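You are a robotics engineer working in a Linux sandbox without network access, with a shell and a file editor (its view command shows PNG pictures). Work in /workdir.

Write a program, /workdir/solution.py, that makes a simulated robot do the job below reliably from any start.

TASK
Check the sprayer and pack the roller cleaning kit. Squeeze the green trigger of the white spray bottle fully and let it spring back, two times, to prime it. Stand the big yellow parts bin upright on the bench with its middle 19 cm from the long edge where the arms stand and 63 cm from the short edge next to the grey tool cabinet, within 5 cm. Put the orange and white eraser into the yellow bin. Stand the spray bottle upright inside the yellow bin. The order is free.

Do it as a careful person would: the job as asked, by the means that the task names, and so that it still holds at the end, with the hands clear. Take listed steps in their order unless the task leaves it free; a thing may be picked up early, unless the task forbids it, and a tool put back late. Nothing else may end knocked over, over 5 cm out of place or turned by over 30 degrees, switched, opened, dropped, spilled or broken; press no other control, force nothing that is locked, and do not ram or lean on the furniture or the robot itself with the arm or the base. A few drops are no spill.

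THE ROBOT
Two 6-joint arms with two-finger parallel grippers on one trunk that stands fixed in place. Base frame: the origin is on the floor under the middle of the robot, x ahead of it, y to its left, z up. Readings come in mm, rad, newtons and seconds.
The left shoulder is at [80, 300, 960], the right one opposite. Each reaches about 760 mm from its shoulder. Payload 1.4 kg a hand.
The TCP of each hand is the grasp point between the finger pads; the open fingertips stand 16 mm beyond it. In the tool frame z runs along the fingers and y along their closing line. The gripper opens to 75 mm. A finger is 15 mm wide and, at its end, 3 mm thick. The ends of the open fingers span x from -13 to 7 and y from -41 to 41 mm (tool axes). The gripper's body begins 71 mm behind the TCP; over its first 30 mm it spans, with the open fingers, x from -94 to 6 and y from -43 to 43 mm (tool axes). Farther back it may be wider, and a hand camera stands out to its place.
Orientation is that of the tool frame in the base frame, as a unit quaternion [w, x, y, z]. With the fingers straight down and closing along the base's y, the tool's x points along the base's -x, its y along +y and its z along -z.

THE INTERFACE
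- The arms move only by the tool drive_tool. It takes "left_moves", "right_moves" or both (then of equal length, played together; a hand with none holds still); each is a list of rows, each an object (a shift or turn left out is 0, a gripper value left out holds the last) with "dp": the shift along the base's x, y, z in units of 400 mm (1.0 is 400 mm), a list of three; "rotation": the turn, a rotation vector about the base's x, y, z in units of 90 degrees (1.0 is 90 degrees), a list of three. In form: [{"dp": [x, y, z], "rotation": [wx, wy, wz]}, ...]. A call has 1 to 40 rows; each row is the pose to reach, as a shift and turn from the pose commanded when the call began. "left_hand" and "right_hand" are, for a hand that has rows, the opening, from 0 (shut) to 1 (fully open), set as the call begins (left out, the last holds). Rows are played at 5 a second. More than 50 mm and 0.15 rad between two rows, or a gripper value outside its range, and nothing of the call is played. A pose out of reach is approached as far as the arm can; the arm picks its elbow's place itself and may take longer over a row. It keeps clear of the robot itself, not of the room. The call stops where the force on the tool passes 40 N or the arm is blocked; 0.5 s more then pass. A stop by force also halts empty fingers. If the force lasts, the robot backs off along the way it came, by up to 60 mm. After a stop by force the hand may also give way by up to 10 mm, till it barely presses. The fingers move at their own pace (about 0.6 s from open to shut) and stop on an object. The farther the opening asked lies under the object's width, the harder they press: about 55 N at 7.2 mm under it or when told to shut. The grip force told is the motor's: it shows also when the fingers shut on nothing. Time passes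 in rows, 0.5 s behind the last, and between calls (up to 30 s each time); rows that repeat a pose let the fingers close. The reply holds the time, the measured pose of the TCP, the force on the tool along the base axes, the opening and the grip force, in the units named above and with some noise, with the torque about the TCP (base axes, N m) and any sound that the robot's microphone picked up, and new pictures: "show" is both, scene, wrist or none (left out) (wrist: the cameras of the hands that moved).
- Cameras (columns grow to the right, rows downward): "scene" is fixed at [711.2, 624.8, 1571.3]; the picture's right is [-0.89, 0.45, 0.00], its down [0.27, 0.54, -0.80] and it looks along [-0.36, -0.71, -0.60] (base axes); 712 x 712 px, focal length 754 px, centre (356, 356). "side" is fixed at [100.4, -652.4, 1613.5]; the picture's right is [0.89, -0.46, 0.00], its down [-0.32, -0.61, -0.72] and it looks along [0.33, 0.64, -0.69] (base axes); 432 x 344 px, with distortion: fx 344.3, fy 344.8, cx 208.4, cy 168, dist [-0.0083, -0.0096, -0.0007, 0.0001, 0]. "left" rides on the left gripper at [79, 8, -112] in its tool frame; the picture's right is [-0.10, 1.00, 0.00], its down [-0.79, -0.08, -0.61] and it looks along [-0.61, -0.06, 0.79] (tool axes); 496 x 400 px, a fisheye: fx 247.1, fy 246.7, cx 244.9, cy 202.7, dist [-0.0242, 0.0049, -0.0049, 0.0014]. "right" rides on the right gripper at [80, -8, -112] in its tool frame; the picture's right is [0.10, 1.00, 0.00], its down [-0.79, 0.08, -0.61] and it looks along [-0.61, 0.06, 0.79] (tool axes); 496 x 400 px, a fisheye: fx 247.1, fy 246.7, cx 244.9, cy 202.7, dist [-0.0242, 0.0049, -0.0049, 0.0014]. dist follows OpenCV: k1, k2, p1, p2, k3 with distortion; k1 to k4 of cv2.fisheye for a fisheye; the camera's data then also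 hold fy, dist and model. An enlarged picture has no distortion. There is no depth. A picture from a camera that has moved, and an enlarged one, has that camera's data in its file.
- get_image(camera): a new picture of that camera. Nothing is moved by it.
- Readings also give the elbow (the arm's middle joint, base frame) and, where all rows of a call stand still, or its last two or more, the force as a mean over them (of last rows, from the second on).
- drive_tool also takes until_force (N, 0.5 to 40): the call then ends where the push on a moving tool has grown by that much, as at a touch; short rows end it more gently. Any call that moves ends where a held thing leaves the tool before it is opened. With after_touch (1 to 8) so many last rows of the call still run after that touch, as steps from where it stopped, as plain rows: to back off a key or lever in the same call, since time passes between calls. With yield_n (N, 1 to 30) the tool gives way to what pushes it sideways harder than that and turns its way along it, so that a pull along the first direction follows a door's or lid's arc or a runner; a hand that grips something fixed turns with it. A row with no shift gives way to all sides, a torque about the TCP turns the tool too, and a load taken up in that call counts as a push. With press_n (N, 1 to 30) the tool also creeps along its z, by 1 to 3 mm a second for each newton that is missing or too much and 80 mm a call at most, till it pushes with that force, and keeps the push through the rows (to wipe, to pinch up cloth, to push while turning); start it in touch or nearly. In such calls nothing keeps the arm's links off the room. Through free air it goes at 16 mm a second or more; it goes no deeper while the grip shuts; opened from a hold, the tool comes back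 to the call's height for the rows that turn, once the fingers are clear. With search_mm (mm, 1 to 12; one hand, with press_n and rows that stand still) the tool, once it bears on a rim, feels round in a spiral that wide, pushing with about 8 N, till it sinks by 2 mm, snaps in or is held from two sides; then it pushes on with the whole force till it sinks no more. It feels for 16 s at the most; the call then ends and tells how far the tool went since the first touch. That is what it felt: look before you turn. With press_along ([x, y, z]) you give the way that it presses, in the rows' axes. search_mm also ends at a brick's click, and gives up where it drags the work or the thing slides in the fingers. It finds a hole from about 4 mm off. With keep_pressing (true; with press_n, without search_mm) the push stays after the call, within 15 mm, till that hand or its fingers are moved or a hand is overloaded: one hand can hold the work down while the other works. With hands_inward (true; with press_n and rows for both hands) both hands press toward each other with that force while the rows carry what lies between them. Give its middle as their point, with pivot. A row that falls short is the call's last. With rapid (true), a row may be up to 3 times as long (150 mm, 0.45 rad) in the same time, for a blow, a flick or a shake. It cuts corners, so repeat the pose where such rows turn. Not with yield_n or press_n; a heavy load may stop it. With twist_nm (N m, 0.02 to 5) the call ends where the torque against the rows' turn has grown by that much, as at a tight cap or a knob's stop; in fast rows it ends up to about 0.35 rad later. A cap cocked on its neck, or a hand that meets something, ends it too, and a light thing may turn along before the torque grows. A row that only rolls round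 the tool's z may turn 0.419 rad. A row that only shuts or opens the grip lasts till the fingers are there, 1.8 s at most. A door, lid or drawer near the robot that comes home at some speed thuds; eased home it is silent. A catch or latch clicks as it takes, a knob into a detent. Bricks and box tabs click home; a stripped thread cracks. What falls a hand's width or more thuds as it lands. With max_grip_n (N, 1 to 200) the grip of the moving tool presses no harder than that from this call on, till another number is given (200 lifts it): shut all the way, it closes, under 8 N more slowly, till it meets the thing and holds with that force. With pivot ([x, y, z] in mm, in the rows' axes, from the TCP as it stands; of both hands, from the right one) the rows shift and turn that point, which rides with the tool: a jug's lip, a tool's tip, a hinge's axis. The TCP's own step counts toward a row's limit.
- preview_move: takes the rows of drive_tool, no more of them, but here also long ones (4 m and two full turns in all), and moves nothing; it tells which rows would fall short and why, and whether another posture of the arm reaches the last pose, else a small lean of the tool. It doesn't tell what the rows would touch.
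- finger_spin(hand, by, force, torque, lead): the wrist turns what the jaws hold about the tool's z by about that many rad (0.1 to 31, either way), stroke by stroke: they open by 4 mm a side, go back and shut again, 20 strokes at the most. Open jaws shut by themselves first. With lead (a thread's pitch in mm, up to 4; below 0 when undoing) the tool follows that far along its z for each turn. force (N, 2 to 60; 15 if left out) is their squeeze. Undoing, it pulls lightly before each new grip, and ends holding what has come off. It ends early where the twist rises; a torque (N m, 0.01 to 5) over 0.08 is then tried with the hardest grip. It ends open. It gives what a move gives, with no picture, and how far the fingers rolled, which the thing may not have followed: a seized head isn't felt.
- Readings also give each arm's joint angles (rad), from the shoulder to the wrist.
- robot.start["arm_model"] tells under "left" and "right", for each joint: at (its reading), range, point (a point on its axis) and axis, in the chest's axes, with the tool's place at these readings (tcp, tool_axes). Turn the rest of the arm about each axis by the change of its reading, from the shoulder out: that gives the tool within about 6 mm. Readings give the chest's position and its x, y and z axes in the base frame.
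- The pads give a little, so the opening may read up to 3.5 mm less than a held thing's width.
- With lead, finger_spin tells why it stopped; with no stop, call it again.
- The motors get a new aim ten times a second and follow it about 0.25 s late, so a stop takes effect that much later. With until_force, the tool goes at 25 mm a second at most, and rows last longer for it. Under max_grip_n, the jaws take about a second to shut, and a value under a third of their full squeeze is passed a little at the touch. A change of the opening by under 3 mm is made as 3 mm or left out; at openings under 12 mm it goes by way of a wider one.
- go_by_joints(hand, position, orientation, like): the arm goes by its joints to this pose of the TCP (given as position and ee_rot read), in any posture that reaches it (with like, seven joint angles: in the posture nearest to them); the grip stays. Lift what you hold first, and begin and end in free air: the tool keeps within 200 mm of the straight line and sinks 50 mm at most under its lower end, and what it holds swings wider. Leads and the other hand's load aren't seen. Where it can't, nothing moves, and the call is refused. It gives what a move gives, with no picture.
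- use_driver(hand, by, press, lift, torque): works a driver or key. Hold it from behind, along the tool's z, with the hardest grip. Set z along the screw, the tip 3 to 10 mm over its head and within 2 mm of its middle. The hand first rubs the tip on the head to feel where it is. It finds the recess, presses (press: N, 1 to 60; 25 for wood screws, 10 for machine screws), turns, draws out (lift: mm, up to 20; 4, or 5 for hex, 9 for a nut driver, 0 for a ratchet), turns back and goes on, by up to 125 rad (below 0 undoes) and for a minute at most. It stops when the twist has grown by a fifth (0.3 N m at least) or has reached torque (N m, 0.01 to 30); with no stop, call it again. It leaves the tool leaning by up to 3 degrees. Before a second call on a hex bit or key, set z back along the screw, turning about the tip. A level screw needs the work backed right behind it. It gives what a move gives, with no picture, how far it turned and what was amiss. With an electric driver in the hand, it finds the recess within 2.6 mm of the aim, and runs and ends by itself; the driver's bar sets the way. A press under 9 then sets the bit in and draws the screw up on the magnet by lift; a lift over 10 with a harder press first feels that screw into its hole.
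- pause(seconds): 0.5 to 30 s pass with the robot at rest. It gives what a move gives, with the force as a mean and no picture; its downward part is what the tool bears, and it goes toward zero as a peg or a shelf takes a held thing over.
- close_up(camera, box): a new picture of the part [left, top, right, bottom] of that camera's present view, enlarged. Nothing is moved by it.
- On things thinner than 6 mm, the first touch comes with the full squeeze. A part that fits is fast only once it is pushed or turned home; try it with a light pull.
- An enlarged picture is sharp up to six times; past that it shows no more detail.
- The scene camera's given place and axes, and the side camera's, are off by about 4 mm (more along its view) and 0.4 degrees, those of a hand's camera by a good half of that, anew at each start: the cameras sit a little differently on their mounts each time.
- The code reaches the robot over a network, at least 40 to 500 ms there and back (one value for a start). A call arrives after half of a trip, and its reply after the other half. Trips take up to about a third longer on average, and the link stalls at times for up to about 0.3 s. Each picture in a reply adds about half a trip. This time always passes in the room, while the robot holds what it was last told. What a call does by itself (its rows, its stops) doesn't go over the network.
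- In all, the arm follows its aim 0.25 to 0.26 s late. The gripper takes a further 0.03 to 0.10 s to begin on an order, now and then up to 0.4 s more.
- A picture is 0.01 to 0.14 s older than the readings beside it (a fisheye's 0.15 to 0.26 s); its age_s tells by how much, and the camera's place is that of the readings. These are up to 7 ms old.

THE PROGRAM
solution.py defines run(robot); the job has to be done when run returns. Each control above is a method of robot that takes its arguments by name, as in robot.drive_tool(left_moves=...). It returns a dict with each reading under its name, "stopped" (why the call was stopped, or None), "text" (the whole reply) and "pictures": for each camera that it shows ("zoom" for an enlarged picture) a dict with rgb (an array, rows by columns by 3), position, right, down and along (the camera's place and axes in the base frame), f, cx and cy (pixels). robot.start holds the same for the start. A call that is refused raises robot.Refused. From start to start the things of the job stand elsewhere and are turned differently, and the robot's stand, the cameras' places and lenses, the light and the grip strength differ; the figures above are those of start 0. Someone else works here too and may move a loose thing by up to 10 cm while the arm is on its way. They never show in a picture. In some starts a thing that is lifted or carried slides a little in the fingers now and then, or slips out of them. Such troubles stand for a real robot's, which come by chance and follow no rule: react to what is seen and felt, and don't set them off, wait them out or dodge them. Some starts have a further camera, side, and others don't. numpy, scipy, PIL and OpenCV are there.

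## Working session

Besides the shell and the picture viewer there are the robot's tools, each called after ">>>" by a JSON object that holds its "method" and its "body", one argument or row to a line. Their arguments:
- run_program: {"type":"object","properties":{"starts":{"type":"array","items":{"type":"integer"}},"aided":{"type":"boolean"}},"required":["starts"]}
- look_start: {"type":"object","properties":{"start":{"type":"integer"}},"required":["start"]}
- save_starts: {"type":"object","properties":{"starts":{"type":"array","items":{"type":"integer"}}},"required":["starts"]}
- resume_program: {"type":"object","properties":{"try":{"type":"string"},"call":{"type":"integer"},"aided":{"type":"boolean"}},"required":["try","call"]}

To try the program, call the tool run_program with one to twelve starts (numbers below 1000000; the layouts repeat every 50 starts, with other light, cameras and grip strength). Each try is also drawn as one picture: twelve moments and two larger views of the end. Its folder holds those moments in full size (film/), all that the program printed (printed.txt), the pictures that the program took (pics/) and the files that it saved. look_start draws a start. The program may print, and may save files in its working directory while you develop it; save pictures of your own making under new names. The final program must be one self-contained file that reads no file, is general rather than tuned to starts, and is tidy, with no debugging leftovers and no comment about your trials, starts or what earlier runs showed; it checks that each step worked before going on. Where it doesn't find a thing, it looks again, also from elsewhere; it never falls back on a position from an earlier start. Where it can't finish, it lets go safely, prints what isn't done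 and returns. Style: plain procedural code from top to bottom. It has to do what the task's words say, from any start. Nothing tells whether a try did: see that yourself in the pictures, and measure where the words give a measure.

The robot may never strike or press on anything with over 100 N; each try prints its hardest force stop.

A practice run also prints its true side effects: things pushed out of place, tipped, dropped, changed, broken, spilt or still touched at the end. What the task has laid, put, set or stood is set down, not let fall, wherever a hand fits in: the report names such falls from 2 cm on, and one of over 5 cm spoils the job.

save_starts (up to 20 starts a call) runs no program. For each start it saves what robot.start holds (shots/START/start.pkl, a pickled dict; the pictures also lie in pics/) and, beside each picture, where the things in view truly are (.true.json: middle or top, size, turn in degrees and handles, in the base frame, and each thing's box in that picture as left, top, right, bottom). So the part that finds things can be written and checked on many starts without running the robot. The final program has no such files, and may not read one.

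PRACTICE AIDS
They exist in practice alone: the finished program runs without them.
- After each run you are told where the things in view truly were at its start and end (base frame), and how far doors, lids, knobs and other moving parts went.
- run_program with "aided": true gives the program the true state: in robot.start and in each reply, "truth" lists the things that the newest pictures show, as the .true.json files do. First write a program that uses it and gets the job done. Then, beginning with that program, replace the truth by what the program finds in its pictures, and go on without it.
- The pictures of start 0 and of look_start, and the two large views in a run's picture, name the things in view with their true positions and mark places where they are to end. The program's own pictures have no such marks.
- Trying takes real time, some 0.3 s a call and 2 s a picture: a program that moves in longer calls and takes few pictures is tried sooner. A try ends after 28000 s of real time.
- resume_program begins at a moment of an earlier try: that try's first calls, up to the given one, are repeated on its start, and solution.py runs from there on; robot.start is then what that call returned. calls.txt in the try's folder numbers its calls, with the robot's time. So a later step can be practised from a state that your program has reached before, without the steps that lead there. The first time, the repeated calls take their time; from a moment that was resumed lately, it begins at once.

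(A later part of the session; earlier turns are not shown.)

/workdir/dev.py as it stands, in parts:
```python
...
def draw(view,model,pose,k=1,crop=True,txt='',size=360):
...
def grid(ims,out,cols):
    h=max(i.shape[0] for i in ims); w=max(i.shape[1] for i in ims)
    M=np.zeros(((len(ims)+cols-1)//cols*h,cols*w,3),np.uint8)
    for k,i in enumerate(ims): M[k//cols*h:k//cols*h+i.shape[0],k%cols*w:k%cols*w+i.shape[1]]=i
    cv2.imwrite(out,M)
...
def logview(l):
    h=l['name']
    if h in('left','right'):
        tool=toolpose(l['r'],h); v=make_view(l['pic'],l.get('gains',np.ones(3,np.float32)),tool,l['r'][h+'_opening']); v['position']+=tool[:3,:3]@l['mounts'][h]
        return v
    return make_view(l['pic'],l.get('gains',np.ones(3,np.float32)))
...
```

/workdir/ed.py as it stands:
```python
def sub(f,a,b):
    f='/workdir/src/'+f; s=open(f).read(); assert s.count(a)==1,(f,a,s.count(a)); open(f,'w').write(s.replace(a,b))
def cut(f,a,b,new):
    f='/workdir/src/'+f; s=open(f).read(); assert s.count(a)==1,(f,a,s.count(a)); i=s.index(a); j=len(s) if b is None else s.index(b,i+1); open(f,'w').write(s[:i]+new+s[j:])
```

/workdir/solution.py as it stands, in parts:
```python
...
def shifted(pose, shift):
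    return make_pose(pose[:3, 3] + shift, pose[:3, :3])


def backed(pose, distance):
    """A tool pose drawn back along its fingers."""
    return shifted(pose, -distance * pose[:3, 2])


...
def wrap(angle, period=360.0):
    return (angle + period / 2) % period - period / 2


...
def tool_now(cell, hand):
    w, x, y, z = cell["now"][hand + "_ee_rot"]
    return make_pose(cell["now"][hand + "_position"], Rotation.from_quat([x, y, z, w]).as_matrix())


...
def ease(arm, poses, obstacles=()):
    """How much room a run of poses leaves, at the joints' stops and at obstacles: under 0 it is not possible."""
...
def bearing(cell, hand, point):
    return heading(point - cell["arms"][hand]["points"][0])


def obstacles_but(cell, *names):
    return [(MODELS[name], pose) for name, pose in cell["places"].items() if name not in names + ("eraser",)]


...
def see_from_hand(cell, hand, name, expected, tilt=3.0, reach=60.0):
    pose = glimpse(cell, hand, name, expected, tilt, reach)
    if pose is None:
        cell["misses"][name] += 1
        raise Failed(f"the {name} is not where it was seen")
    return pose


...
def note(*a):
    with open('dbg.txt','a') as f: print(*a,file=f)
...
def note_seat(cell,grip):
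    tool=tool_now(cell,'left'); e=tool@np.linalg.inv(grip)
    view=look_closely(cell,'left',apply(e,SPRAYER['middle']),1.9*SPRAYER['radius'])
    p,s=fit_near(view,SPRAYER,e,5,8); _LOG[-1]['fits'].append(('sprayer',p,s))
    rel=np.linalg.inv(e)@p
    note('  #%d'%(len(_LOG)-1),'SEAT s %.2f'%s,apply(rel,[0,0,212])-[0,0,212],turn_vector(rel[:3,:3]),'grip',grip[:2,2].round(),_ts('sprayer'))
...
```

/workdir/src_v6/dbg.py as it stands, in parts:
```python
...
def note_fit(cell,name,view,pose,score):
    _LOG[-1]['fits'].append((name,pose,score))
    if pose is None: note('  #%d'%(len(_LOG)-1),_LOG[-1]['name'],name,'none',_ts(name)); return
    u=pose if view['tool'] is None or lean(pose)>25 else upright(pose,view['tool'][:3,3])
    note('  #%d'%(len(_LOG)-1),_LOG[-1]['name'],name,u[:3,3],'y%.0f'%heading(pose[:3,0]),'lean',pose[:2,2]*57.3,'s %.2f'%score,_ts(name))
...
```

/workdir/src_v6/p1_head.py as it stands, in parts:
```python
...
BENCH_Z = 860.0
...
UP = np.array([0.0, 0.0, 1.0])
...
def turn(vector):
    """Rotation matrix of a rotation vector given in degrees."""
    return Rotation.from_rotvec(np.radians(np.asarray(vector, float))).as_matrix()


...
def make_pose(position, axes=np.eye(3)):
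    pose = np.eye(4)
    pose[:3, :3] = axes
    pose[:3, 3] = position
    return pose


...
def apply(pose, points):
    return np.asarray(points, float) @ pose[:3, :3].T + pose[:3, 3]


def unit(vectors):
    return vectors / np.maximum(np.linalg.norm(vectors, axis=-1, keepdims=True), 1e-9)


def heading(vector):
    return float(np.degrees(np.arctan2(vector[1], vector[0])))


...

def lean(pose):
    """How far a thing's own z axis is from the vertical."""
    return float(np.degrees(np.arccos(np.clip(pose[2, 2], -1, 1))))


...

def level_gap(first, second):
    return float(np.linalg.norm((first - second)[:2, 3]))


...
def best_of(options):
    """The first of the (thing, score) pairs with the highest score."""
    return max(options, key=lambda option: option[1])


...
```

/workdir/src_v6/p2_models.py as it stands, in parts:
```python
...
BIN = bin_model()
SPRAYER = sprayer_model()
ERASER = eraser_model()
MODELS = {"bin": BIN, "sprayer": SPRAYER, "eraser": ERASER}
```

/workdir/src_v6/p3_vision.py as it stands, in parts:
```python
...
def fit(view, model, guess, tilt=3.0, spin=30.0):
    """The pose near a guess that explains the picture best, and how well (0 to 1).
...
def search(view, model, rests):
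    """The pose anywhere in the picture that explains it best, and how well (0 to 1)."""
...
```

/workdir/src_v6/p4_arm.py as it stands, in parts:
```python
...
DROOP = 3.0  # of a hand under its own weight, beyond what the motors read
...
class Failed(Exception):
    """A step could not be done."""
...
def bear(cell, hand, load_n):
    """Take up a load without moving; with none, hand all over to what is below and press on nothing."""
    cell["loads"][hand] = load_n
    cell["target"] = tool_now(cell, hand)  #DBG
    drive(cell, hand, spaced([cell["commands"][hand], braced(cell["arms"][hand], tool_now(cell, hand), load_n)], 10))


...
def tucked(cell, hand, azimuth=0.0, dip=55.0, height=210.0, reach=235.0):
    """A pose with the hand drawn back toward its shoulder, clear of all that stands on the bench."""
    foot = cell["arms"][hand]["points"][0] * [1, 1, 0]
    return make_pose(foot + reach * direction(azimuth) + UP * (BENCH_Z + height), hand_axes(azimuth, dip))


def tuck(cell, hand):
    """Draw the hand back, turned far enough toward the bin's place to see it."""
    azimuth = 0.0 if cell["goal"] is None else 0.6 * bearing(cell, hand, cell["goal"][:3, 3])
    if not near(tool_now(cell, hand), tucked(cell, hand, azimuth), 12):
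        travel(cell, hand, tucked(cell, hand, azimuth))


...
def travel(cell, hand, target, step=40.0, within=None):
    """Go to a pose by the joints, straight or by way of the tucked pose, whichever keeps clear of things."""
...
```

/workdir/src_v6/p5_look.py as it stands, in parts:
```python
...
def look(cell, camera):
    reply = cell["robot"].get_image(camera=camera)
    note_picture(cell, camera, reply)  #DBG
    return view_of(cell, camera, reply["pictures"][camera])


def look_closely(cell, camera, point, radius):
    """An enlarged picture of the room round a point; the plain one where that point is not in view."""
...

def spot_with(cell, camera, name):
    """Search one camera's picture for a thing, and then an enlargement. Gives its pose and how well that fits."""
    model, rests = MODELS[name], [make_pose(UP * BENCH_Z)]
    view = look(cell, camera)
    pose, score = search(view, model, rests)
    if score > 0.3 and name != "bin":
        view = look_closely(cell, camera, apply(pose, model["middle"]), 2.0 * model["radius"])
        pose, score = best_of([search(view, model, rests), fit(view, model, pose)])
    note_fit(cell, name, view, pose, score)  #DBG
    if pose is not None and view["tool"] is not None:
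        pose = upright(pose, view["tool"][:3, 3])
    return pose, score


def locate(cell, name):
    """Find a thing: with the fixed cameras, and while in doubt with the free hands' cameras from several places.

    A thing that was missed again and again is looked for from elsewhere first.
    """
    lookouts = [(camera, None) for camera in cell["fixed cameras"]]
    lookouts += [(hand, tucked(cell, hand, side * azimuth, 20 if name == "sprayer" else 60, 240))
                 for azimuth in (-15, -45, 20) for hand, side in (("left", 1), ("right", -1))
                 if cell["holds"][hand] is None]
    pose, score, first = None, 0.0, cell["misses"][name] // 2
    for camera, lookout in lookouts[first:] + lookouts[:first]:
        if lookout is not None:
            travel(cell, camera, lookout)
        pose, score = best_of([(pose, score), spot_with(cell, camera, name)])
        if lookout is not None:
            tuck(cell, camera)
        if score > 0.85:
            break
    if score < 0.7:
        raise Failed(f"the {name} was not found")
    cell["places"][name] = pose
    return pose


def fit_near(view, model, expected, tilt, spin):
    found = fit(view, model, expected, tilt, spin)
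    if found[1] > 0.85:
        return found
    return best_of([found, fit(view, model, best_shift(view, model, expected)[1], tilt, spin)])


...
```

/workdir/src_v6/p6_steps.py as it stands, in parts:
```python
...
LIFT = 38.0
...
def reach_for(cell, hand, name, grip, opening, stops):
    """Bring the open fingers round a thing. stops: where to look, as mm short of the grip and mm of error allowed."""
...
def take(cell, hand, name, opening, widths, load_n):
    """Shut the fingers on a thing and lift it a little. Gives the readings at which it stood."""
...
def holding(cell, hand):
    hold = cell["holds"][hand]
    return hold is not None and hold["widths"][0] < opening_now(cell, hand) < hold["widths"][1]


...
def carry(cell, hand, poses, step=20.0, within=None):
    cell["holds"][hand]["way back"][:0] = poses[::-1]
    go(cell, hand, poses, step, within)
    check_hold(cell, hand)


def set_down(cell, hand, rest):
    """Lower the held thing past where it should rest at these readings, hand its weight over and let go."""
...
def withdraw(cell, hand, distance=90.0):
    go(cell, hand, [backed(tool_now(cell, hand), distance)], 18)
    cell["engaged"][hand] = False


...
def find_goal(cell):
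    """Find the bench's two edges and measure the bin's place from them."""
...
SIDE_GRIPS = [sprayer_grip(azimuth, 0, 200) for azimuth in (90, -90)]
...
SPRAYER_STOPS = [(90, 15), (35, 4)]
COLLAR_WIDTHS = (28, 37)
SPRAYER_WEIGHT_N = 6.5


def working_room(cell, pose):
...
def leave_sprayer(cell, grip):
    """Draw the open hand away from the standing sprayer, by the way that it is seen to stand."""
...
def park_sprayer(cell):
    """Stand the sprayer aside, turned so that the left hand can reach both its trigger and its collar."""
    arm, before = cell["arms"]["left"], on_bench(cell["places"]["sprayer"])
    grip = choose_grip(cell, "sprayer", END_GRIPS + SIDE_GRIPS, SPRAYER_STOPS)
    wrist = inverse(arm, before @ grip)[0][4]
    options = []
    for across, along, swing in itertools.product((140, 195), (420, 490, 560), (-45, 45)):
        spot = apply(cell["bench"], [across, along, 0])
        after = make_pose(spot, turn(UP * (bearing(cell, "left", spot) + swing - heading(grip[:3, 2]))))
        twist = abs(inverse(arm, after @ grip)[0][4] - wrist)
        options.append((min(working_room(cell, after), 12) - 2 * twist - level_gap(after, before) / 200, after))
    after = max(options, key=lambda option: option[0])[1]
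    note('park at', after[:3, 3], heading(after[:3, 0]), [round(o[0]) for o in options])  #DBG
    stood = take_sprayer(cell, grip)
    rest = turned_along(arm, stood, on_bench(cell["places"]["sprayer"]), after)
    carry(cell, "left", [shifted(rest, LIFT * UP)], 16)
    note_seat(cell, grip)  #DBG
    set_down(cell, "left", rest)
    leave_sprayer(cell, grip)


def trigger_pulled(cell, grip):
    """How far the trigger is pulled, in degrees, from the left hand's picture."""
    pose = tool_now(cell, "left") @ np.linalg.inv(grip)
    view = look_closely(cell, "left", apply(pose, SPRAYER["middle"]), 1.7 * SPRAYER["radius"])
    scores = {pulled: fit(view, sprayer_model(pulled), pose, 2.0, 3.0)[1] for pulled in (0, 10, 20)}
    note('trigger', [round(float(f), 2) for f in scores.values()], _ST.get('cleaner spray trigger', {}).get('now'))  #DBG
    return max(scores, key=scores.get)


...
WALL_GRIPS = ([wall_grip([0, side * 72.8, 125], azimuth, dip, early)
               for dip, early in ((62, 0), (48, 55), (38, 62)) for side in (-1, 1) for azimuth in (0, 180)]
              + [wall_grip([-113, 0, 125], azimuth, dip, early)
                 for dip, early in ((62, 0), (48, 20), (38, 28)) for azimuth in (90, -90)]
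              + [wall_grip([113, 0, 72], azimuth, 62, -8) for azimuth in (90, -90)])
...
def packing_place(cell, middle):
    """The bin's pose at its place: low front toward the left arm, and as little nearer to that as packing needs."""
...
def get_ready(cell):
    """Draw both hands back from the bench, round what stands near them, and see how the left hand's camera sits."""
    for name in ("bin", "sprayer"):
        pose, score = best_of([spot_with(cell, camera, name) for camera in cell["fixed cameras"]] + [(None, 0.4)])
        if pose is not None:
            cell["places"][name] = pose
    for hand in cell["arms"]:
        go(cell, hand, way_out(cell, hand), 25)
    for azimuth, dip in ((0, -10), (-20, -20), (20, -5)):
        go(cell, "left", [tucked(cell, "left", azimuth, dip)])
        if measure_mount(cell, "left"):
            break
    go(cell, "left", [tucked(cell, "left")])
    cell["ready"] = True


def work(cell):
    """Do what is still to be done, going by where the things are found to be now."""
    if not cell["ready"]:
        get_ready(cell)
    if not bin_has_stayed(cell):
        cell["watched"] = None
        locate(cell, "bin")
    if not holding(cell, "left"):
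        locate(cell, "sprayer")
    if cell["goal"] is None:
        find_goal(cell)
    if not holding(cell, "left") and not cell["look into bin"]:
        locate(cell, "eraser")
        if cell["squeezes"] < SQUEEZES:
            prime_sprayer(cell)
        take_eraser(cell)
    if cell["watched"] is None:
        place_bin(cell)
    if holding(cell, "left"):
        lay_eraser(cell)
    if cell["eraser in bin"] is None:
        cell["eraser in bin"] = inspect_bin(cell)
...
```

```bash
cd /workdir && cat geo.py
```

```text
import dev,sys,inspect,io,contextlib
from t10 import *
from multiprocessing import Pool
dev.note_begin=lambda c:None
STARTS=[pickle.load(open(f'shots/{s}/start.pkl','rb')) for s in range(32) if s!=28]
for st in STARTS: st['pictures']={c:{'rgb':None} for c in st['pictures']}
PTS={n:m['edges'][::3,0] for n,m in MODELS.items()}
PTS['sprayer']=np.vstack([PTS['sprayer'][::4]]+[ring(52,29,z,.8) for z in(0,30,60,100)])
STEPS=('get_ready','find_goal','park_sprayer','prime_sprayer','take_eraser','move_bin','lay_eraser','inspect_bin','pack_sprayer','free_hand')
W={}
def phase():
    f=sys._getframe(); names=[]
    while f: names.append(f.f_code.co_name); f=f.f_back
    step=next((n for n in names if n in STEPS),'?')
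    return step+'.'+next((n for n in('travel','take','set_down','carry','withdraw','leave_sprayer','home_in','reach_for') if n in names),'')
def log(key,v):
    if v<W['worst'].get(key,(999,))[0]: W['worst'][key]=(v,)
def balls(h):
    tool,pts,_=forward(W['arms'][h],W['q'][h])
    return np.vstack([apply(tool,HAND_BALLS[:,:3]),np.linspace(pts[2],pts[3],6),apply(tool,[(0,0,0)])]),np.r_[HAND_BALLS[:,3],[38]*5,46,25]
class Robot:
    class Refused(Exception): pass
    def reply(s,**k):
        r=dict(stopped=None,**k)
        for h in W['q']:
            q=np.zeros(7); q[JOINTS]=W['q'][h]; t=W['tool'][h]; x,y,z,w=Rotation.from_matrix(t[:3,:3]).as_quat()
            r.update({h+'_joint angles':q,h+'_position':t[:3,3],h+'_ee_rot':[w,x,y,z],h+'_opening':W['open'][h]})
        return r
    def drive_tool(s,**k):
        h='left' if 'left_moves' in k else 'right'; o='right' if h=='left' else 'left'; T=W['things']; ph=phase()
        if h+'_hand' in k:
            W['open'][h]=k[h+'_hand']*75
            if W['open'][h]>0: W['held'][h]=None; return s.reply()
            n,g=W['target'][h]
            if any(g is t for t in TRIGGER_GRIPS): W['open'][h]=52; return s.reply(heard='click')
            W['open'][h]={'bin':2.9,'sprayer':32.7,'eraser':21 if abs(g[1,1])>.5 else 61}[n]; W['held'][h]=(n,np.linalg.inv(W['tool'][h])@T[n]); return s.reply()
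        c=W['cmd'][h]
        for m in k[h+'_moves']:
            t=W['cmd'][h]=make_pose(c[:3,3]+400*np.array(m['dp']),turn(90*np.array(m['rotation']))@c[:3,:3])
            held=W['held'][h]
            if held:
                p=t@held[1]; floor=860+3.5*(held[0]!='bin' and is_inside(np.linalg.inv(T['bin'])@p))
                t=shifted(t,UP*max(0,floor-p[2,3])); T[held[0]]=t@held[1]
                if 'set_down' in ph and p[2,3]<862: log((ph,'edge'),p[0,3]-W['edge']-{'bin':70,'sprayer':45,'eraser':20}[held[0]])
            q,sl=inverse(W['arms'][h],t,W['q'][h]); W['q'][h]=q; W['tool'][h]=t; log((ph,'slack'),sl*6 if sl>=0 else -1-np.linalg.norm((forward(W['arms'][h],q)[0]-t)[:3,3]))
            tgt=W['target'][h][0] if ph.split('.')[1]!='travel' and W['target'][h] else None
            fing=apply(t,np.array(FINGER_POINTS)-np.outer(np.sign(np.array(FINGER_POINTS)[:,1]),[0,(75-W['open'][h])/2,0]))
            for n in('bin','sprayer'):
                g=clearance(W['arms'][h],q,[(MODELS[n],T[n])]) if True else 0
                g=(distance_to(MODELS[n],T[n],balls(h)[0][:-1])-balls(h)[1][:-1]).min()
                if n!=tgt: g=min(g,distance_to(MODELS[n],T[n],fing).min())
                if not(held and held[0]==n): log((ph,'hand-'+n),g)
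            if held:
                P=apply(T[held[0]],PTS[held[0]])
                for n in T:
                    if n!=held[0]:
                        Q=P[P[:,2]>872] if n=='bin' and is_inside(np.linalg.inv(T['bin'])@T[held[0]]) else P
                        if len(Q): log((ph,held[0]+'-'+n),min(distance_to(MODELS[n],T[n],Q).min(),999 if n=='bin' else distance_to(MODELS[held[0]],T[held[0]],apply(T[n],PTS[n])).min()))
                B,R=balls(o); log((ph,held[0]+'-otherarm'),(distance_to(MODELS[held[0]],T[held[0]],B)-R).min())
            (A,Ra),(B,Rb)=balls(h),balls(o); log((ph,'arms'),(np.linalg.norm(A[:,None]-B,axis=2)-Ra[:,None]-Rb).min())
        return s.reply()
name_of=lambda m:[n for n in MODELS if MODELS[n] is m][0]
dev.braced=lambda a,p,l:p; dev.DROOP=0.; dev.white_balance=lambda r:1; dev.view_of=lambda *a:None
dev.look=lambda cell,c,*a:{'position':apply(W['tool'].get(c,np.eye(4)),[79,0,-112]),'tool':W['tool'].get(c)}; dev.look_closely=dev.look
dev.spot_with=lambda cell,c,n:(nudged(W['things'][n],np.r_[W['rng'].normal(0,4,2),0,0,0,W['rng'].normal(0,2)],np.zeros(3)),.95)
dev.fit_near=lambda v,m,*a:(W['things'][name_of(m)],.95); dev.search=dev.fit_near
dev.find_long_edge=lambda v:make_pose([W['edge']+W['rng'].normal(3,3),0,860]); dev.trued=lambda v,*a:v; dev.measure_mount=lambda *a:True; dev.trigger_pulled=lambda *a:0
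dev.short_edge_in=lambda v,b:(np.array([500,W['sy']-850+W['rng'].normal(-4,7),860.]),np.array([1.,0,0]),30)
_reach=dev.reach_for
def _r(cell,h,n,g,*a): W['target'][h]=(n,g); W['count'][n]=W['count'].get(n,0)+1; return _reach(cell,h,n,g,*a)
dev.reach_for=_r
STANDS=[(460,100),(460,150),(460,200),(460,250),(510,100),(510,150),(510,200),(510,250),(560,150),(560,200),(560,250),(560,300),(610,250),(610,300)]
def one(seed):
    r=np.random.default_rng(seed); W.clear(); st=STARTS[r.integers(len(STARTS))]; arms={h:read_arm(st,h) for h in('left','right')}
    q={h:np.array(st[h+'_joint angles'])[JOINTS] for h in arms}
    if seed<0 or seed>=100000:
        c=mkcell(seed-100000); st=STARTS[seed-100000-(seed>100028)]; arms=c['arms']; q={h:np.array(st[h+'_joint angles'])[JOINTS] for h in arms}
        sx,sy=c['true']+[-60,220]; T=c['places']
    else:
      sx,sy=STANDS[seed%len(STANDS)]
      def P(x,y,yaw): return make_pose([sx+x,sy+y,860],turn(UP*yaw))
      while True:
        b=P(r.uniform(-55,85),r.uniform(-545,-305),r.choice([0,90,180,270])+r.uniform(-4,4)); s=P(r.uniform(-45,130),r.uniform(-45,230),r.uniform(0,360)); e=P(r.uniform(-112,55),r.uniform(-115,155),r.uniform(0,360))
        T={'bin':b,'sprayer':s,'eraser':e}; D=lambda p,y:np.hypot(p[0,3]-80,p[1,3]-y)
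        if level_gap(s,e)>85 and apply(b,box(-116,116,-74,74,0,1))[:,0].min()>sx-155 and distance_to(BIN,b,[e[:3,3]]).min()>40 and distance_to(BIN,b,[s[:3,3]]).min()>60 and D(s,300)<590 and D(e,300)<575 and D(b,-300)<545 and all(free_room(arms[h],q[h],[(BIN,b),(SPRAYER,s)])>4 for h in arms): break
    W.update(rng=r,arms=arms,q=q,things=dict(T),edge=sx-130,sy=sy,worst={},count={},open=dict.fromkeys(arms,75.),held=dict.fromkeys(arms),target=dict.fromkeys(arms))
    W['tool']={h:forward(arms[h],q[h])[0] for h in arms}; W['cmd']=dict(W['tool'])
    first=min(free_room(arms[h],q[h],[(BIN,T['bin']),(SPRAYER,T['sprayer'])]) for h in arms)
    rb=Robot(); rb.start={**st,**rb.reply()}; out=io.StringIO()
    with contextlib.redirect_stdout(out): dev.run(rb)
    return dict(seed=seed,stand=(int(sx),int(sy)),T=T,out=out.getvalue(),worst=W['worst'],count=W['count'],first=first,miss=np.linalg.norm(W['things']['bin'][:2,3]-[sx+60,sy-220]))
KNOWN={('get_ready.','slack'):4,('lay_eraser.set_down','eraser-bin'):9,('lay_eraser.set_down','hand-bin'):1,('lay_eraser.withdraw','hand-bin'):-2,('move_bin.reach_for','hand-bin'):5,('move_bin.withdraw','hand-bin'):5,**{(a+b,'hand-sprayer'):-5 for a in('pack_sprayer','park_sprayer') for b in('.reach_for','.leave_sprayer')}}
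def desc(r): return '%d %s '%(r['seed'],r['stand'])+' '.join('%s(%.0f,%.0f,%.0f)'%(n[0],*p[:2,3],heading(p[:3,0])) for n,p in r['T'].items())
def report(R,lim=12):
    for r in R:
        if not r['out'].startswith('Done'): print(desc(r),sorted(set(l[:60] for l in r['out'].splitlines())))
    print('miss max by stand',{s:round(max(r['miss'] for r in R if r['stand']==s)) for s in sorted({r['stand'] for r in R})})
    for n in MODELS: print(n,'grips',np.bincount([r['count'].get(n,0) for r in R]),end=' ')
    print()
    for k in sorted({k for r in R for k in r['worst']}):
        V=sorted((r['worst'][k][0],r['seed'],r['stand']) for r in R if k in r['worst'])
        if V[0][0]<KNOWN.get(k,lim): print(*k,'n<%d: %d/%d med %.0f:'%(lim,sum(v[0]<lim for v in V),len(V),V[len(V)//2][0]),' '.join('%.0f@%d%s'%(v[0],v[1]%100000,str(v[2]).replace(' ','')) for v in V[:3] if v[0]<lim))
if __name__=='__main__':
    seeds=[100000+s for s in range(32) if s!=28] if sys.argv[1]=='real' else range(int(sys.argv[1]),int(sys.argv[2]))
    with Pool(2) as p: R=p.map(one,seeds,1)
    pickle.dump(R,open('geo_%s.pkl'%sys.argv[1],'wb')); report(R)
```

```bash
cd /workdir && python3 - <<'E'
from ed import *
sub('p6_steps.py','((62, 0), (48, 55), (38, 62))','((62, 0), (48, 55), (38, 48))')
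sub('p6_steps.py','((62, 0), (48, 20), (38, 28))','((62, 0), (48, 20), (38, 8))')
cut('p1_head.py','def lean(pose):','def level_gap','''def levelled(pose, about):
    """A thing's pose turned about a point by the least that rests it squarely on one of its sides."""
    top = max([*pose[:3, :3].T, *-pose[:3, :3].T], key=lambda axis: axis[2])
    axes = turn(unit(np.cross(top, UP)) * np.degrees(np.arccos(min(top[2], 1.0))))
    return make_pose(about - axes @ about, axes) @ pose


def is_upright(pose):
    return pose[2, 2] > 0.9


''')
import re
for f in ('p5_look.py','p6_steps.py','dbg.py'):
    s=open('src/'+f).read(); s=re.sub(r'(?<![_a-z])upright\(','levelled(',s); open('src/'+f,'w').write(s)
sub('dbg.py'," or lean(pose)>25","")
sub('p2_models.py','''MODELS = {"bin": BIN, "sprayer": SPRAYER, "eraser": ERASER}
''','''MODELS = {"bin": BIN, "sprayer": SPRAYER, "eraser": ERASER}
STANDING = [make_pose(UP * BENCH_Z)]
FALLEN_AXIS = 27.0  # the height of a fallen sprayer's axis over the bench
FALLEN = [make_pose(UP * (BENCH_Z + FALLEN_AXIS), turn([side, 0, 0])) for side in (-90, 90)]
''')
cut('p5_look.py','def spot_with(','def locate(','''def spot_with(cell, camera, name, rests):
    """Search one camera's picture for a thing, and then an enlargement. Gives its pose and how well that fits."""
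    model, view = MODELS[name], look(cell, camera)
    pose, score = search(view, model, rests)
    if score > 0.3 and name != "bin":
        view = look_closely(cell, camera, apply(pose, model["middle"]), 2.0 * model["radius"])
        pose, score = best_of([search(view, model, rests), fit(view, model, pose)])
    note_fit(cell, name, view, pose, score)  #DBG
    if pose is not None and view["tool"] is not None:
        pose = levelled(pose, view["tool"][:3, 3])
    return pose, score


''')
cut('p5_look.py','def locate(','def fit_near(','''def locate(cell, name):
    """Find a thing: with the fixed cameras, and while in doubt with the free hands' cameras from several places.

    A thing that was missed again and again is looked for from elsewhere first.
    """
    ways = [(STANDING, 20), (FALLEN, 60)] if name == "sprayer" else [(STANDING, 60)]
    lookouts = [(camera, None, rests) for rests, _ in ways for camera in cell["fixed cameras"]]
    lookouts += [(hand, tucked(cell, hand, side * azimuth, dip, 240), rests)
                 for rests, dip in ways for azimuth in (-15, -45, 20) for hand, side in (("left", 1), ("right", -1))
                 if cell["holds"][hand] is None]
    pose, score, first = None, 0.0, cell["misses"][name] // 2
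    for camera, lookout, rests in lookouts[first:] + lookouts[:first]:
        if rests is FALLEN and score > 0.7 and is_upright(pose):
            continue
        if lookout is not None:
            travel(cell, camera, lookout)
        pose, score = best_of([(pose, score), spot_with(cell, camera, name, rests)])
        if lookout is not None:
            tuck(cell, camera)
        if score > 0.85:
            break
    if score < 0.7:
        raise Failed(f"the {name} was not found")
    cell["places"][name] = pose
    return pose


''')
sub('p6_steps.py','''        pose, score = best_of([spot_with(cell, camera, name) for camera in cell["fixed cameras"]] + [(None, 0.4)])
        if pose is not None:
''','''        found = [spot_with(cell, camera, name, STANDING) for camera in cell["fixed cameras"]]
        pose = best_of(found + [(None, 0.4)])[0]
        if pose is not None:
''')
E
grep -n "upright\|levelled" src/p*.py | cut -c1-150
cat > t51.py <<'E'
from dev import *
import sys,time
L=pickle.load(open('runs/022_start25/log.pkl','rb'))
ims=[]
for i in range(67,80):
    l=L[i]; v=logview(l); t=time.time()
    p,s=search(v,SPRAYER,FALLEN)
    print(i,l['name'],v['rgb'].shape,'cleaner spray' in l['seen'],None if p is None else (apply(p,[3,0,135]),round(heading(p[:3,2])),p[2,1]),round(s,2),'%.1fs'%(time.time()-t))
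    if p is not None: ims.append(draw(v,SPRAYER,p,txt='%d %.2f'%(i,s),size=240))
grid(ims,'v/a.png',5)
E
python3 t51.py
```

```text
src/p1_head.py:69:def levelled(pose, about):
src/p1_head.py:76:def is_upright(pose):
src/p5_look.py:127:        pose = levelled(pose, view["tool"][:3, 3])
src/p5_look.py:143:        if rests is FALLEN and score > 0.7 and is_upright(pose):
src/p5_look.py:187:    """The readings at which the tool stands at grip (a pose in the thing's frame), the thing being upright.
src/p5_look.py:191:    return make_pose((levelled(seen, tool[:3, 3]) @ grip)[:3, 3], (seen @ grip)[:3, :3])
src/p5_look.py:210:    cell["places"][name] = levelled(seen, tool[:3, 3])
src/p6_steps.py:89:    """The readings that keep a held thing upright when it goes from one resting pose to another.
src/p6_steps.py:200:    cell["places"]["sprayer"] = on_bench(levelled(seen, tool[:3, 3]))
src/p6_steps.py:381:    cell["places"]["bin"] = on_bench(levelled(seen, tool_now(cell, "right")[:3, 3]))
src/p6_steps.py:422:    cell["places"]["bin"] = on_bench(levelled(seen, about))
67 right (400, 496, 3) True (array([347.7, 478.5, 873.1]), 143, np.float64(-0.9995040481959655)) 0.78 1.5s
68 scene (712, 712, 3) True (array([338.9, 399.7, 887. ]), 141, np.float64(-0.999999987123527)) 0.79 0.9s
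69 scene (712, 712, 3) True (array([338.9, 399.4, 887. ]), 140, np.float64(-0.9999999688187748)) 0.86 1.1s
70 side (344, 432, 3) True (array([327.6, 406.6, 887. ]), 138, np.float64(-0.9999999982621108)) 0.76 0.9s
71 side (343, 432, 3) True (array([327.3, 406.5, 887. ]), 138, np.float64(-0.9999998141837623)) 0.9 1.0s
72 left (400, 496, 3) True (array([436.6, 325.6, 874.6]), 72, np.float64(-0.9997246035468393)) 0.43 0.9s
73 right (400, 496, 3) True None 0.0 0.4s
74 left (400, 496, 3) True None 0.0 0.0s
75 right (400, 496, 3) True (array([328.4, 407.5, 886.3]), 142, np.float64(-0.9974588870454479)) 0.78 1.4s
76 left (400, 496, 3) True (array([629.9, 320.5, 850.6]), 141, np.float64(0.9996327137719269)) 0.5 0.7s
77 right (400, 496, 3) True None 0.0 0.0s
78 right (400, 496, 3) True (array([346.2, 481.1, 872.4]), 144, np.float64(-0.9993814004304931)) 0.74 1.5s
79 scene (712, 712, 3) True (array([338.9, 399.7, 887. ]), 140, np.float64(-0.9999999868851092)) 0.79 1.1s
```

```bash
cd /workdir && python3 - <<'E'
from ed import *
sub('p6_steps.py','''SPRAYER_WEIGHT_N = 6.5
''','''SPRAYER_WEIGHT_N = 6.5
SPRAYER_SPOTS = [(across, along, 0) for across in (140, 195) for along in (420, 490, 560)]  # in the bench's frame
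''')
sub('p6_steps.py','''    for across, along, swing in itertools.product((140, 195), (420, 490, 560), (-45, 45)):
        spot = apply(cell["bench"], [across, along, 0])
''','''    for spot, swing in itertools.product(apply(cell["bench"], SPRAYER_SPOTS), (-45, 45)):
''')
sub('p6_steps.py','''def trigger_pulled(''','''def righting_way(pose, rise, azimuth, spot):
    """Poses of a fallen sprayer whose neck is raised and swung to an azimuth while its middle is drawn over a spot."""
    middle, swing, way = apply(pose, 100 * UP), wrap(azimuth - heading(pose[:3, 2])), []
    for part in np.linspace(0, 1, 10):
        axes = turn(UP * part * swing) @ turn(np.cross(pose[:3, 2], UP) * part * rise) @ pose[:3, :3]
        x, y, _ = middle + part * (spot - middle) - 100 * axes[:, 2]
        way.append(make_pose([x, y, BENCH_Z + FALLEN_AXIS * np.cos(np.radians(part * rise))], axes))
    return way


def plan_righting(cell):
    """A grip from above and a way that stand the fallen sprayer up, or else turn it so that this can be done."""
    arm, pose, obstacles = cell["arms"]["left"], cell["places"]["sprayer"], obstacles_but(cell, "sprayer")
    grip = min(SIDE_GRIPS, key=lambda side_grip: (pose @ side_grip)[2, 2])
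    spots = sorted(apply(cell["bench"], SPRAYER_SPOTS), key=lambda spot: np.linalg.norm(spot - pose[:3, 3]))
    for roll, rise, swings in ((0, 90, (0, 40, -40)), (180, 0, (85, -85))):
        held = grip @ make_pose([0, 0, 0], turn(UP * roll))
        for spot, swing in itertools.product(spots, swings):
            way = righting_way(pose, rise, bearing(cell, "left", spot) + swing, spot)
            if ease(arm, [backed(pose @ held, SPRAYER_STOPS[0][0])] + [step @ held for step in way], obstacles) > 4:
                note('righting', roll, rise, swing, spot, heading(pose[:3, 2]))  #DBG
                return held, way
    raise Failed("the fallen sprayer is out of reach")


def right_sprayer(cell):
    """Take the fallen sprayer by its neck and swing it up, or round, with its foot trailing on the bench."""
    grip, way = plan_righting(cell)
    reach_for(cell, "left", "sprayer", grip, 52, SPRAYER_STOPS)
    note_seat(cell, grip)  #DBG
    take(cell, "left", "sprayer", 52, COLLAR_WIDTHS, SPRAYER_WEIGHT_N / 2)
    note_seat(cell, grip)  #DBG
    carry(cell, "left", [shifted(step @ grip, 15 * UP) for step in way[1:]], 14, 10)
    note_seat(cell, grip)  #DBG
    if is_upright(way[-1]):
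        tool = tool_now(cell, "left")
        grip = np.linalg.inv(see_from_hand(cell, "left", "sprayer", tool @ np.linalg.inv(grip), 12.0)) @ tool
        note('held at', grip[:3, 3], grip[:3, 2] * 57)  #DBG
    set_down(cell, "left", way[-1] @ grip)
    cell["places"]["sprayer"] = way[-1]
    withdraw(cell, "left")
    tuck(cell, "left")


def find_sprayer(cell):
    """Find the sprayer, and stand it up if it has fallen over."""
    for _ in range(3):
        if is_upright(locate(cell, "sprayer")):
            return
        right_sprayer(cell)
    raise Failed("the fallen sprayer could not be stood up")


def trigger_pulled(''')
sub('p6_steps.py','''    if not holding(cell, "left"):
        locate(cell, "sprayer")
    if cell["goal"] is None:
        find_goal(cell)
''','''    if cell["goal"] is None:
        find_goal(cell)
    if not holding(cell, "left"):
        find_sprayer(cell)
''')
E
cat > fall_test.py <<'E'
import sys,subprocess
subprocess.run(['python3','build.py','dbg'])
s=open('solution.py').read()
mode=sys.argv[1]
if mode=='resume':
    import pickle
    st=pickle.load(open('shots/25/start.pkl','rb'))
    s+='''
_AM=%r
_work=work
def work(cell):
    if not cell["ready"]:
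        cell.update(ready=True,squeezes=2,bench=make_pose([330,0,860]),mark=make_pose([520,-20,860]))
        cell["mounts"]["left"]=np.array([-3.8,-1.7,0.9]); cell["goal"]=packing_place(cell,np.array([520,-20,860.])); cell["look into bin"]=True
    _work(cell)
_run2=run
def run(robot):
    st=dict(robot.start); st.update({k:v for k,v in _AM.items() if k not in st}); st["pictures"]={c:robot.get_image(camera=c)["pictures"][c] for c in ("scene","side","left","right")}
    class R:
        start=st
        def __getattr__(s,k): return getattr(robot,k)
    _run2(R())
'''%{k:st[k] for k in('arm_model','chest position','chest axes')}
open('solution.py','w').write(s)
E
python3 fall_test.py resume && tail -20 solution.py | cut -c1-200 | head -8
```

```text
    if NOFIXED: cell["fixed cameras"]=[]
_run=run
def run(robot):
    try: _run(robot)
    finally: note_end()

_AM={'arm_model': {'left': {'at': [0.00489, 0.13387, 0.0, 2.06874, 0.93026, 1.5687, -0.00227], 'range': [[-2.58309, 3.01942], [-1.53589, 2.05949], [0.0, 0.0], [0.03491, 3.05433], [-1.53589, 1.53589], 
_work=work
```

>>> {"method": "resume_program", "body": {
  "try": "022_start25",
  "call": 197,
  "aided": true
}}

```text
start 25: the program ran to its end; ended at 405 s after 116 calls; force stops 0; side effects: none; picture: runs/024_start25/film.png
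truly, at the start (base frame, mm): cleaner spray trigger middle [460.0, 258.0, 1085.0], turned to -0.0 degrees (shut 0.0, open 20.0); parts bin middle [440.0, -283.0, 922.0], turned -1.0 degrees; workbench front strip top [460.0, 200.0, 860.0], turned -90.0 degrees; eraser middle [505.0, 189.0, 866.0], turned 152.0 degrees; cleaner spray middle [480.0, 288.0, 995.0], turned 57.0 degrees; yellow disc left tip middle [630.0, -384.0, 861.0], turned to -0.0 degrees (shut 0.0, open 50.0); yellow disc left wing middle [626.0, -409.0, 861.0], turned to -0.0 degrees (shut 0.0, open 50.0); small hex key middle [641.0, -181.0, 861.0], turned -75.0 degrees; yellow disc right tip middle [655.0, -375.0, 861.0], turned to -0.0 degrees (shut 0.0, open 50.0); yellow scoring disc middle [657.0, -420.0, 861.0], turned 110.0 degrees; yellow disc right wing middle [674.0, -391.0, 861.0], turned to -0.0 degrees (shut 0.0, open 50.0); blue disc right wing middle [645.0, -151.0, 861.0], turned to -0.0 degrees (shut 0.0, open 50.0); tommy bar middle [695.0, -270.0, 863.0], turned 8.0 degrees; blue disc right tip middle [669.0, -160.0, 861.0], turned to -0.0 degrees (shut 0.0, open 50.0); blue scoring disc middle [651.0, -118.0, 861.0], turned -50.0 degrees; blue disc left tip middle [689.0, -144.0, 861.0], turned to -0.0 degrees (shut 0.0, open 50.0)
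truly, at the end (base frame, mm): cleaner spray trigger middle [688.0, 422.0, 885.0], turned to -0.0 degrees (shut 0.0, open 20.0); parts bin middle [524.0, -20.0, 923.0], turned -112.0 degrees; workbench front strip top [460.0, 200.0, 860.0], turned -90.0 degrees; eraser middle [463.0, 5.0, 870.0], turned 159.0 degrees; cleaner spray middle [591.0, 415.0, 887.0], turned 116.0 degrees; small hex key middle [641.0, -181.0, 861.0], turned -75.0 degrees; blue disc right wing middle [645.0, -151.0, 861.0], turned to -0.0 degrees (shut 0.0, open 50.0); yellow disc left tip middle [630.0, -384.0, 861.0], turned to -0.0 degrees (shut 0.0, open 50.0); blue scoring disc middle [651.0, -118.0, 861.0], turned -50.0 degrees; yellow disc left wing middle [626.0, -409.0, 861.0], turned to -0.0 degrees (shut 0.0, open 50.0); blue disc right tip middle [669.0, -160.0, 861.0], turned to -0.0 degrees (shut 0.0, open 50.0)
truly, parts that move: cleaner spray trigger turns from 0 (shut) to 20 (open) degrees: -0 at the start, -0 to -0 on the way, -0 at the end; yellow disc left tip turns from 0 (shut) to 50 (open) degrees: -0 at the start, -0 to -0 on the way, -0 at the end; yellow disc left wing turns from 0 (shut) to 50 (open) degrees: -0 at the start, -0 to -0 on the way, -0 at the end; yellow disc right tip turns from 0 (shut) to 50 (open) degrees: -0 at the start, -0 to -0 on the way, -0 at the end; yellow disc right wing turns from 0 (shut) to 50 (open) degrees: -0 at the start, -0 to -0 on the way, -0 at the end; blue disc right wing turns from 0 (shut) to 50 (open) degrees: -0 at the start, -0 to -0 on the way, -0 at the end; blue disc right tip turns from 0 (shut) to 50 (open) degrees: -0 at the start, -0 to -0 on the way, -0 at the end; blue disc left tip turns from 0 (shut) to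 50 (open) degrees: -0 at the start, -0 to -0 on the way, -0 at the end
Trouble: the fallen sprayer is out of reach.
Trouble: the fallen sprayer is out of reach.
Trouble: the fallen sprayer is out of reach.
Trouble: the fallen sprayer is out of reach.
Trouble: the fallen sprayer is out of reach.
Trouble: the fallen sprayer is out of reach.
Trouble: the fallen sprayer is out of reach.
Trouble: the fallen sprayer is out of reach.
Trouble: the fallen sprayer is out of reach.
Trouble: the fallen sprayer is out of reach.
Not done: stand the bin at its place, put the eraser into the bin, stand the sprayer in the bin
```

```bash
cd /workdir && awk '{print} /TROUBLE/{exit}' runs/024_start25/dbg.txt | sed 's/  */ /g' | cut -c1-170 | head -60
```

```text
nearer 6 [520. -20. 860.]
 #0 scene bin [530.9 -19.5 859.9] y159 lean [-0. 0.] s 0.94 T [524, -20] y-112.0 t0 z860.0
 #2 scene sprayer [527.6 374.7 860. ] y156 lean [0. 0.] s 0.37 T [332, 404] y-131.0 t91 z855.0
 #4 side sprayer [497.7 533.7 860. ] y-36 lean [-0. 0.] s 0.47 T [332, 404] y-131.0 t91 z855.0
 #6 scene sprayer [440.9 310.6 887. ] y50 lean [-44. 36.7] s 0.87 T [332, 404] y-131.0 t91 z855.0
righting 0 90 0 [470. 420. 860.] 140.23350573756588
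 t304 l [285. 438. 988.] err [-2.2 -0.6 5.6] [ 1. 0. -1.1] lead [ 2. 1. -6.] F [-1. -2. -1.] op 67.7 
 t305 l [285. 438. 988.] lead [ 2. 0. -6.] F [-0. -1. 0.] op 51.8 
 #7 left sprayer [435. 346.9 894.6] y50 lean [-43.9 36.7] s 0.93 T [332, 404] y-131.0 t91 z855.0
 home_in 15 off [-26.9 -25.7 -1.5] [ 2.1 3.7 -1. ]
 t307 l [277. 471. 994.] err [-4.5 -4.1 3.1] [ 0.6 0.8 -0.1] lead [ 4. 4. -3.] F [-0. -3. -1.] op 51.8 
 #8 left sprayer [432.4 351.7 894.2] y50 lean [-43.7 36.9] s 0.95 T [332, 404] y-131.0 t91 z855.0
 home_in 15 off [-4.4 -8.7 3.8] [0.7 1.1 0.1]
 home_in 4 off [-6.4 -6.1 58.7] [0.7 1.1 0.1]
 t310 l [278. 480. 943.] err [-1.2 -0. 7.5] [ 1. 0. -0.] lead [ 1. 0. -8.] F [ 1. -0. 1.] op 51.8 
 t310 l [280. 480. 934.] err [ 0.3 -0.1 -0.7] [ 0.1 0.4 -0.2] lead [ 1. 0. -7.] F [-0. -0. 2.] op 51.8 
 #9 left sprayer [430.5 350. 893.8] y50 lean [-43.8 36.8] s 0.94 T [332, 404] y-131.0 t91 z855.0
 home_in 4 off [-0.6 3.5 -0.5] [ 0.6 0.5 -0.4]
 t312 l [276. 478. 907.] err [-0.6 0.3 7.1] [ 0.6 0. -0.4] lead [ 1. -0. -7.] F [-0. -1. 2.] op 51.8 
 t314 l [276. 478. 900.] err [-0.6 -0.2 0.2] [ 0.5 0.1 -0.1] lead [ 1. -0. -7.] F [0. 0. 2.] op 51.8 
 #10 SEAT s 0.92 [-1.9 0.3 -1. ] [-1.1 -0.4 0.5] grip [0. 1.] T [332, 404] y-131.0 t91 z855.0
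 t316 l [276. 477. 898.] lead [ 2. 1. -6.] F [-1. -1. 0.] op 32.6 
 t317 l [277. 477. 900.] err [ 1. -0.6 1.7] [-0.2 -0.2 -0.2] lead [5. 4. 6.] F [ 2. 0. -6.] op 32.6 
 t319 l [267. 481. 929.] err [-8.6 3.8 -7.2] [1.3 3.3 0.2] lead [15. -1. 15.] F [ 1. -0. -9.] op 32.6 
 t321 l [272. 479. 935.] err [-3.9 1.6 -1.3] [ 1. 1.4 -0.1] lead [19. -3. 17.] F [ 1. 0. -8.] op 32.6 
 #11 SEAT s 0.93 [-0.7 -0.8 -1.2] [ 3.8 0.8 -2.2] grip [0. 1.] T [324, 408] y-133.0 t81 z858.0
 t330 l [ 471. 418. 1090.] err [ 7. -0.4 15.2] [-4.4 7.5 13.8] lead [ 4. 4. 26.] F [ 1. -1. -2.] op 32.2 
 t332 l [ 467. 415. 1095.] lead [ 0. 4. 22.] F [ 2. -0. 0.] op 32.6 
 t333 l [ 466. 416. 1094.] err [ 1.2 -2.2 18.9] [ 0.8 -3.5 -0.8] lead [1. 7. 2.] F [ 1. -1. 2.] op 32.6 
 t335 l [ 466. 417. 1092.] err [ 1.5 -1. 17.4] [ 0.8 -3.5 -0.9] lead [ 1. 8. -16.] F [-2. -3. 1.] op 32.6 
 t336 l [ 470. 419. 1090.] err [ 5.2 0.9 15.5] [ 0.8 -3. -0.1] lead [ -2. 8. -32.] F [-2. -3. 0.] op 32.6 
 t338 l [ 470. 420. 1090.] err [ 5.5 1.8 14.5] [ 1. -2.9 0.2] lead [ -5. 7. -47.] F [-2. -1. 4.] op 32.6 
 #12 SEAT s 0.50 [-1.2 -3.4 -1.9] [-10. -2.9 -7. ] grip [0. 1.] T [469, 405] y98.0 t23 z857.0
 #13 left sprayer [471.5 420.6 889.3] y-80 lean [11.9 4.9] s 0.55 T [469, 405] y98.0 t23 z857.0
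held at [ 0.2 -1.7 200.2] [-6.7 54.4 15.7]
 t340 l [ 467. 419. 1092.] err [-1.5 -0.6 11.2] [ 0.1 -1.4 -0.2] lead [-2. -1. 27.] F [-0. 1. -2.] op 32.6 
 t342 l [ 468. 419. 1091.] err [-0.5 -0.1 10. ] [ 0.6 -2.1 -0.1] lead [-0. -0. 17.] F [-1. -0. -0.] op 32.6 
 t343 l [ 468. 419. 1090.] err [-0.5 -0.4 9.5] [ 0.7 -2.1 -0. ] lead [1. 0. 8.] F [-3. 0. 0.] op 32.6 
 t345 l [ 468. 419. 1090.] err [-0.3 0.1 9.2] [ 0.8 -1.9 -0.1] lead [ 3. 1. -1.] F [-2. 0. -0.] op 32.6 
 t346 l [ 470. 420. 1089.] err [1.4 0.7 8.7] [ 0.5 -1.3 0.1] lead [ 3. 0. -9.] F [ 2. 1. -2.] op 32.6 
 t348 l [ 463. 420. 1090.] err [-5.2 0.4 41.9] [ 2.3 -6.8 0.5] lead [ 3. -1. -5.] F [-4. 0. 4.] op 32.6 
 t350 l [ 463. 420. 1091.] err [-0.3 0. 1. ] [0.2 0. 0. ] lead [ 0. 0. -1.] F [ 2. 2. -0.] op 32.6 
 #14 REST [-5.5 0.4 30.4] T [470, 407] y107.0 t22 z857.0
 t351 l [ 463. 420. 1091.] err [0.1 0. 0.2] [ 0.1 -0.1 0.1] lead [-0. 0. -0.] F [ 2. 1. -1.] op 32.6 
 t352 l [ 463. 420. 1091.] lead [ 0. -0. -0.] F [ 3. 1. -0.] op 52.5 
OUT OF REACH ['row 3 (row 3: joint 4 at its end (1 is at the shoulder); short by 10.0 mm and 0.0 rad)']
 t354 l [ 440. 410. 1083.] err [53.2 24.1 27.5] [ 0.1 0.4 -0.3] lead [0. 0. 0.] F [ 3. 2. -3.] op 52.5 
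 t357 l [ 279. 216. 1070.] err [-0.6 0.3 -0.2] [ 0.4 -0.2 0.4] lead [ 1. -0. 0.] F [ 1. 1. -1.] op 52.5 
 #16 scene sprayer [790.7 326.2 860. ] y83 lean [-0. 0.] s 0.43 T [591, 415] y116.0 t91 z855.0
 #18 side sprayer [806.1 486.1 860. ] y-36 lean [ 0. -0.] s 0.36 T [591, 415] y116.0 t91 z855.0
 #20 scene sprayer [475.8 344.9 887. ] y-61 lean [50.1 27.8] s 0.87 T [591, 415] y116.0 t91 z855.0
TROUBLE the fallen sprayer is out of reach
```

```bash
cd /workdir && python3 - <<'E'
from ed import *
sub('p6_steps.py','((0, 90, (0, 40, -40)), (180, 0, (85, -85)))','((0, 90 + 2 * DROOP, (0, 30, -30)), (180, 0, (85, -85)))')
cut('p6_steps.py','def right_sprayer(','def find_sprayer(','''def grip_as_seen(cell, grip):
    """The grip that the left hand now has on the sprayer, which may have swung between the pads."""
    tool = tool_now(cell, "left")
    poses = [tool @ make_pose([0, 0, 0], turn([0, swing, 0])) @ np.linalg.inv(grip) for swing in range(-30, 31, 10)]
    view = look_closely(cell, "left", apply(poses[3], SPRAYER["middle"]), 2.2 * SPRAYER["radius"])
    pose, score = best_of([fit(view, SPRAYER, pose, 5.0, 4.0) for pose in poses])
    note_fit(cell, 'sprayer', view, pose, score)  #DBG
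    if score < 0.6:
        raise Failed("the sprayer is not seen in the fingers")
    return np.linalg.inv(pose) @ tool


def right_sprayer(cell):
    """Take the fallen sprayer by its neck and swing it up, or round, with its foot trailing on the bench."""
    grip, way = plan_righting(cell)
    reach_for(cell, "left", "sprayer", grip, 52, SPRAYER_STOPS)
    take(cell, "left", "sprayer", 52, COLLAR_WIDTHS, SPRAYER_WEIGHT_N / 2)
    note_seat(cell, grip)  #DBG
    carry(cell, "left", [shifted(step @ grip, 1.5 * LIFT * UP) for step in way[1:]], 14)
    rest = way[-1] @ grip
    if is_upright(way[-1]):
        bear(cell, "left", SPRAYER_WEIGHT_N)
        grip = grip_as_seen(cell, grip)
        note('held at', grip[:3, 3], grip[:3, 2] * 57)  #DBG
        rest = shifted(way[-1] @ grip, 18 * UP)
    set_down(cell, "left", rest)
    leave_sprayer(cell, grip)
    tuck(cell, "left")


''')
E
python3 fall_test.py resume
```

```text
(no output)
```

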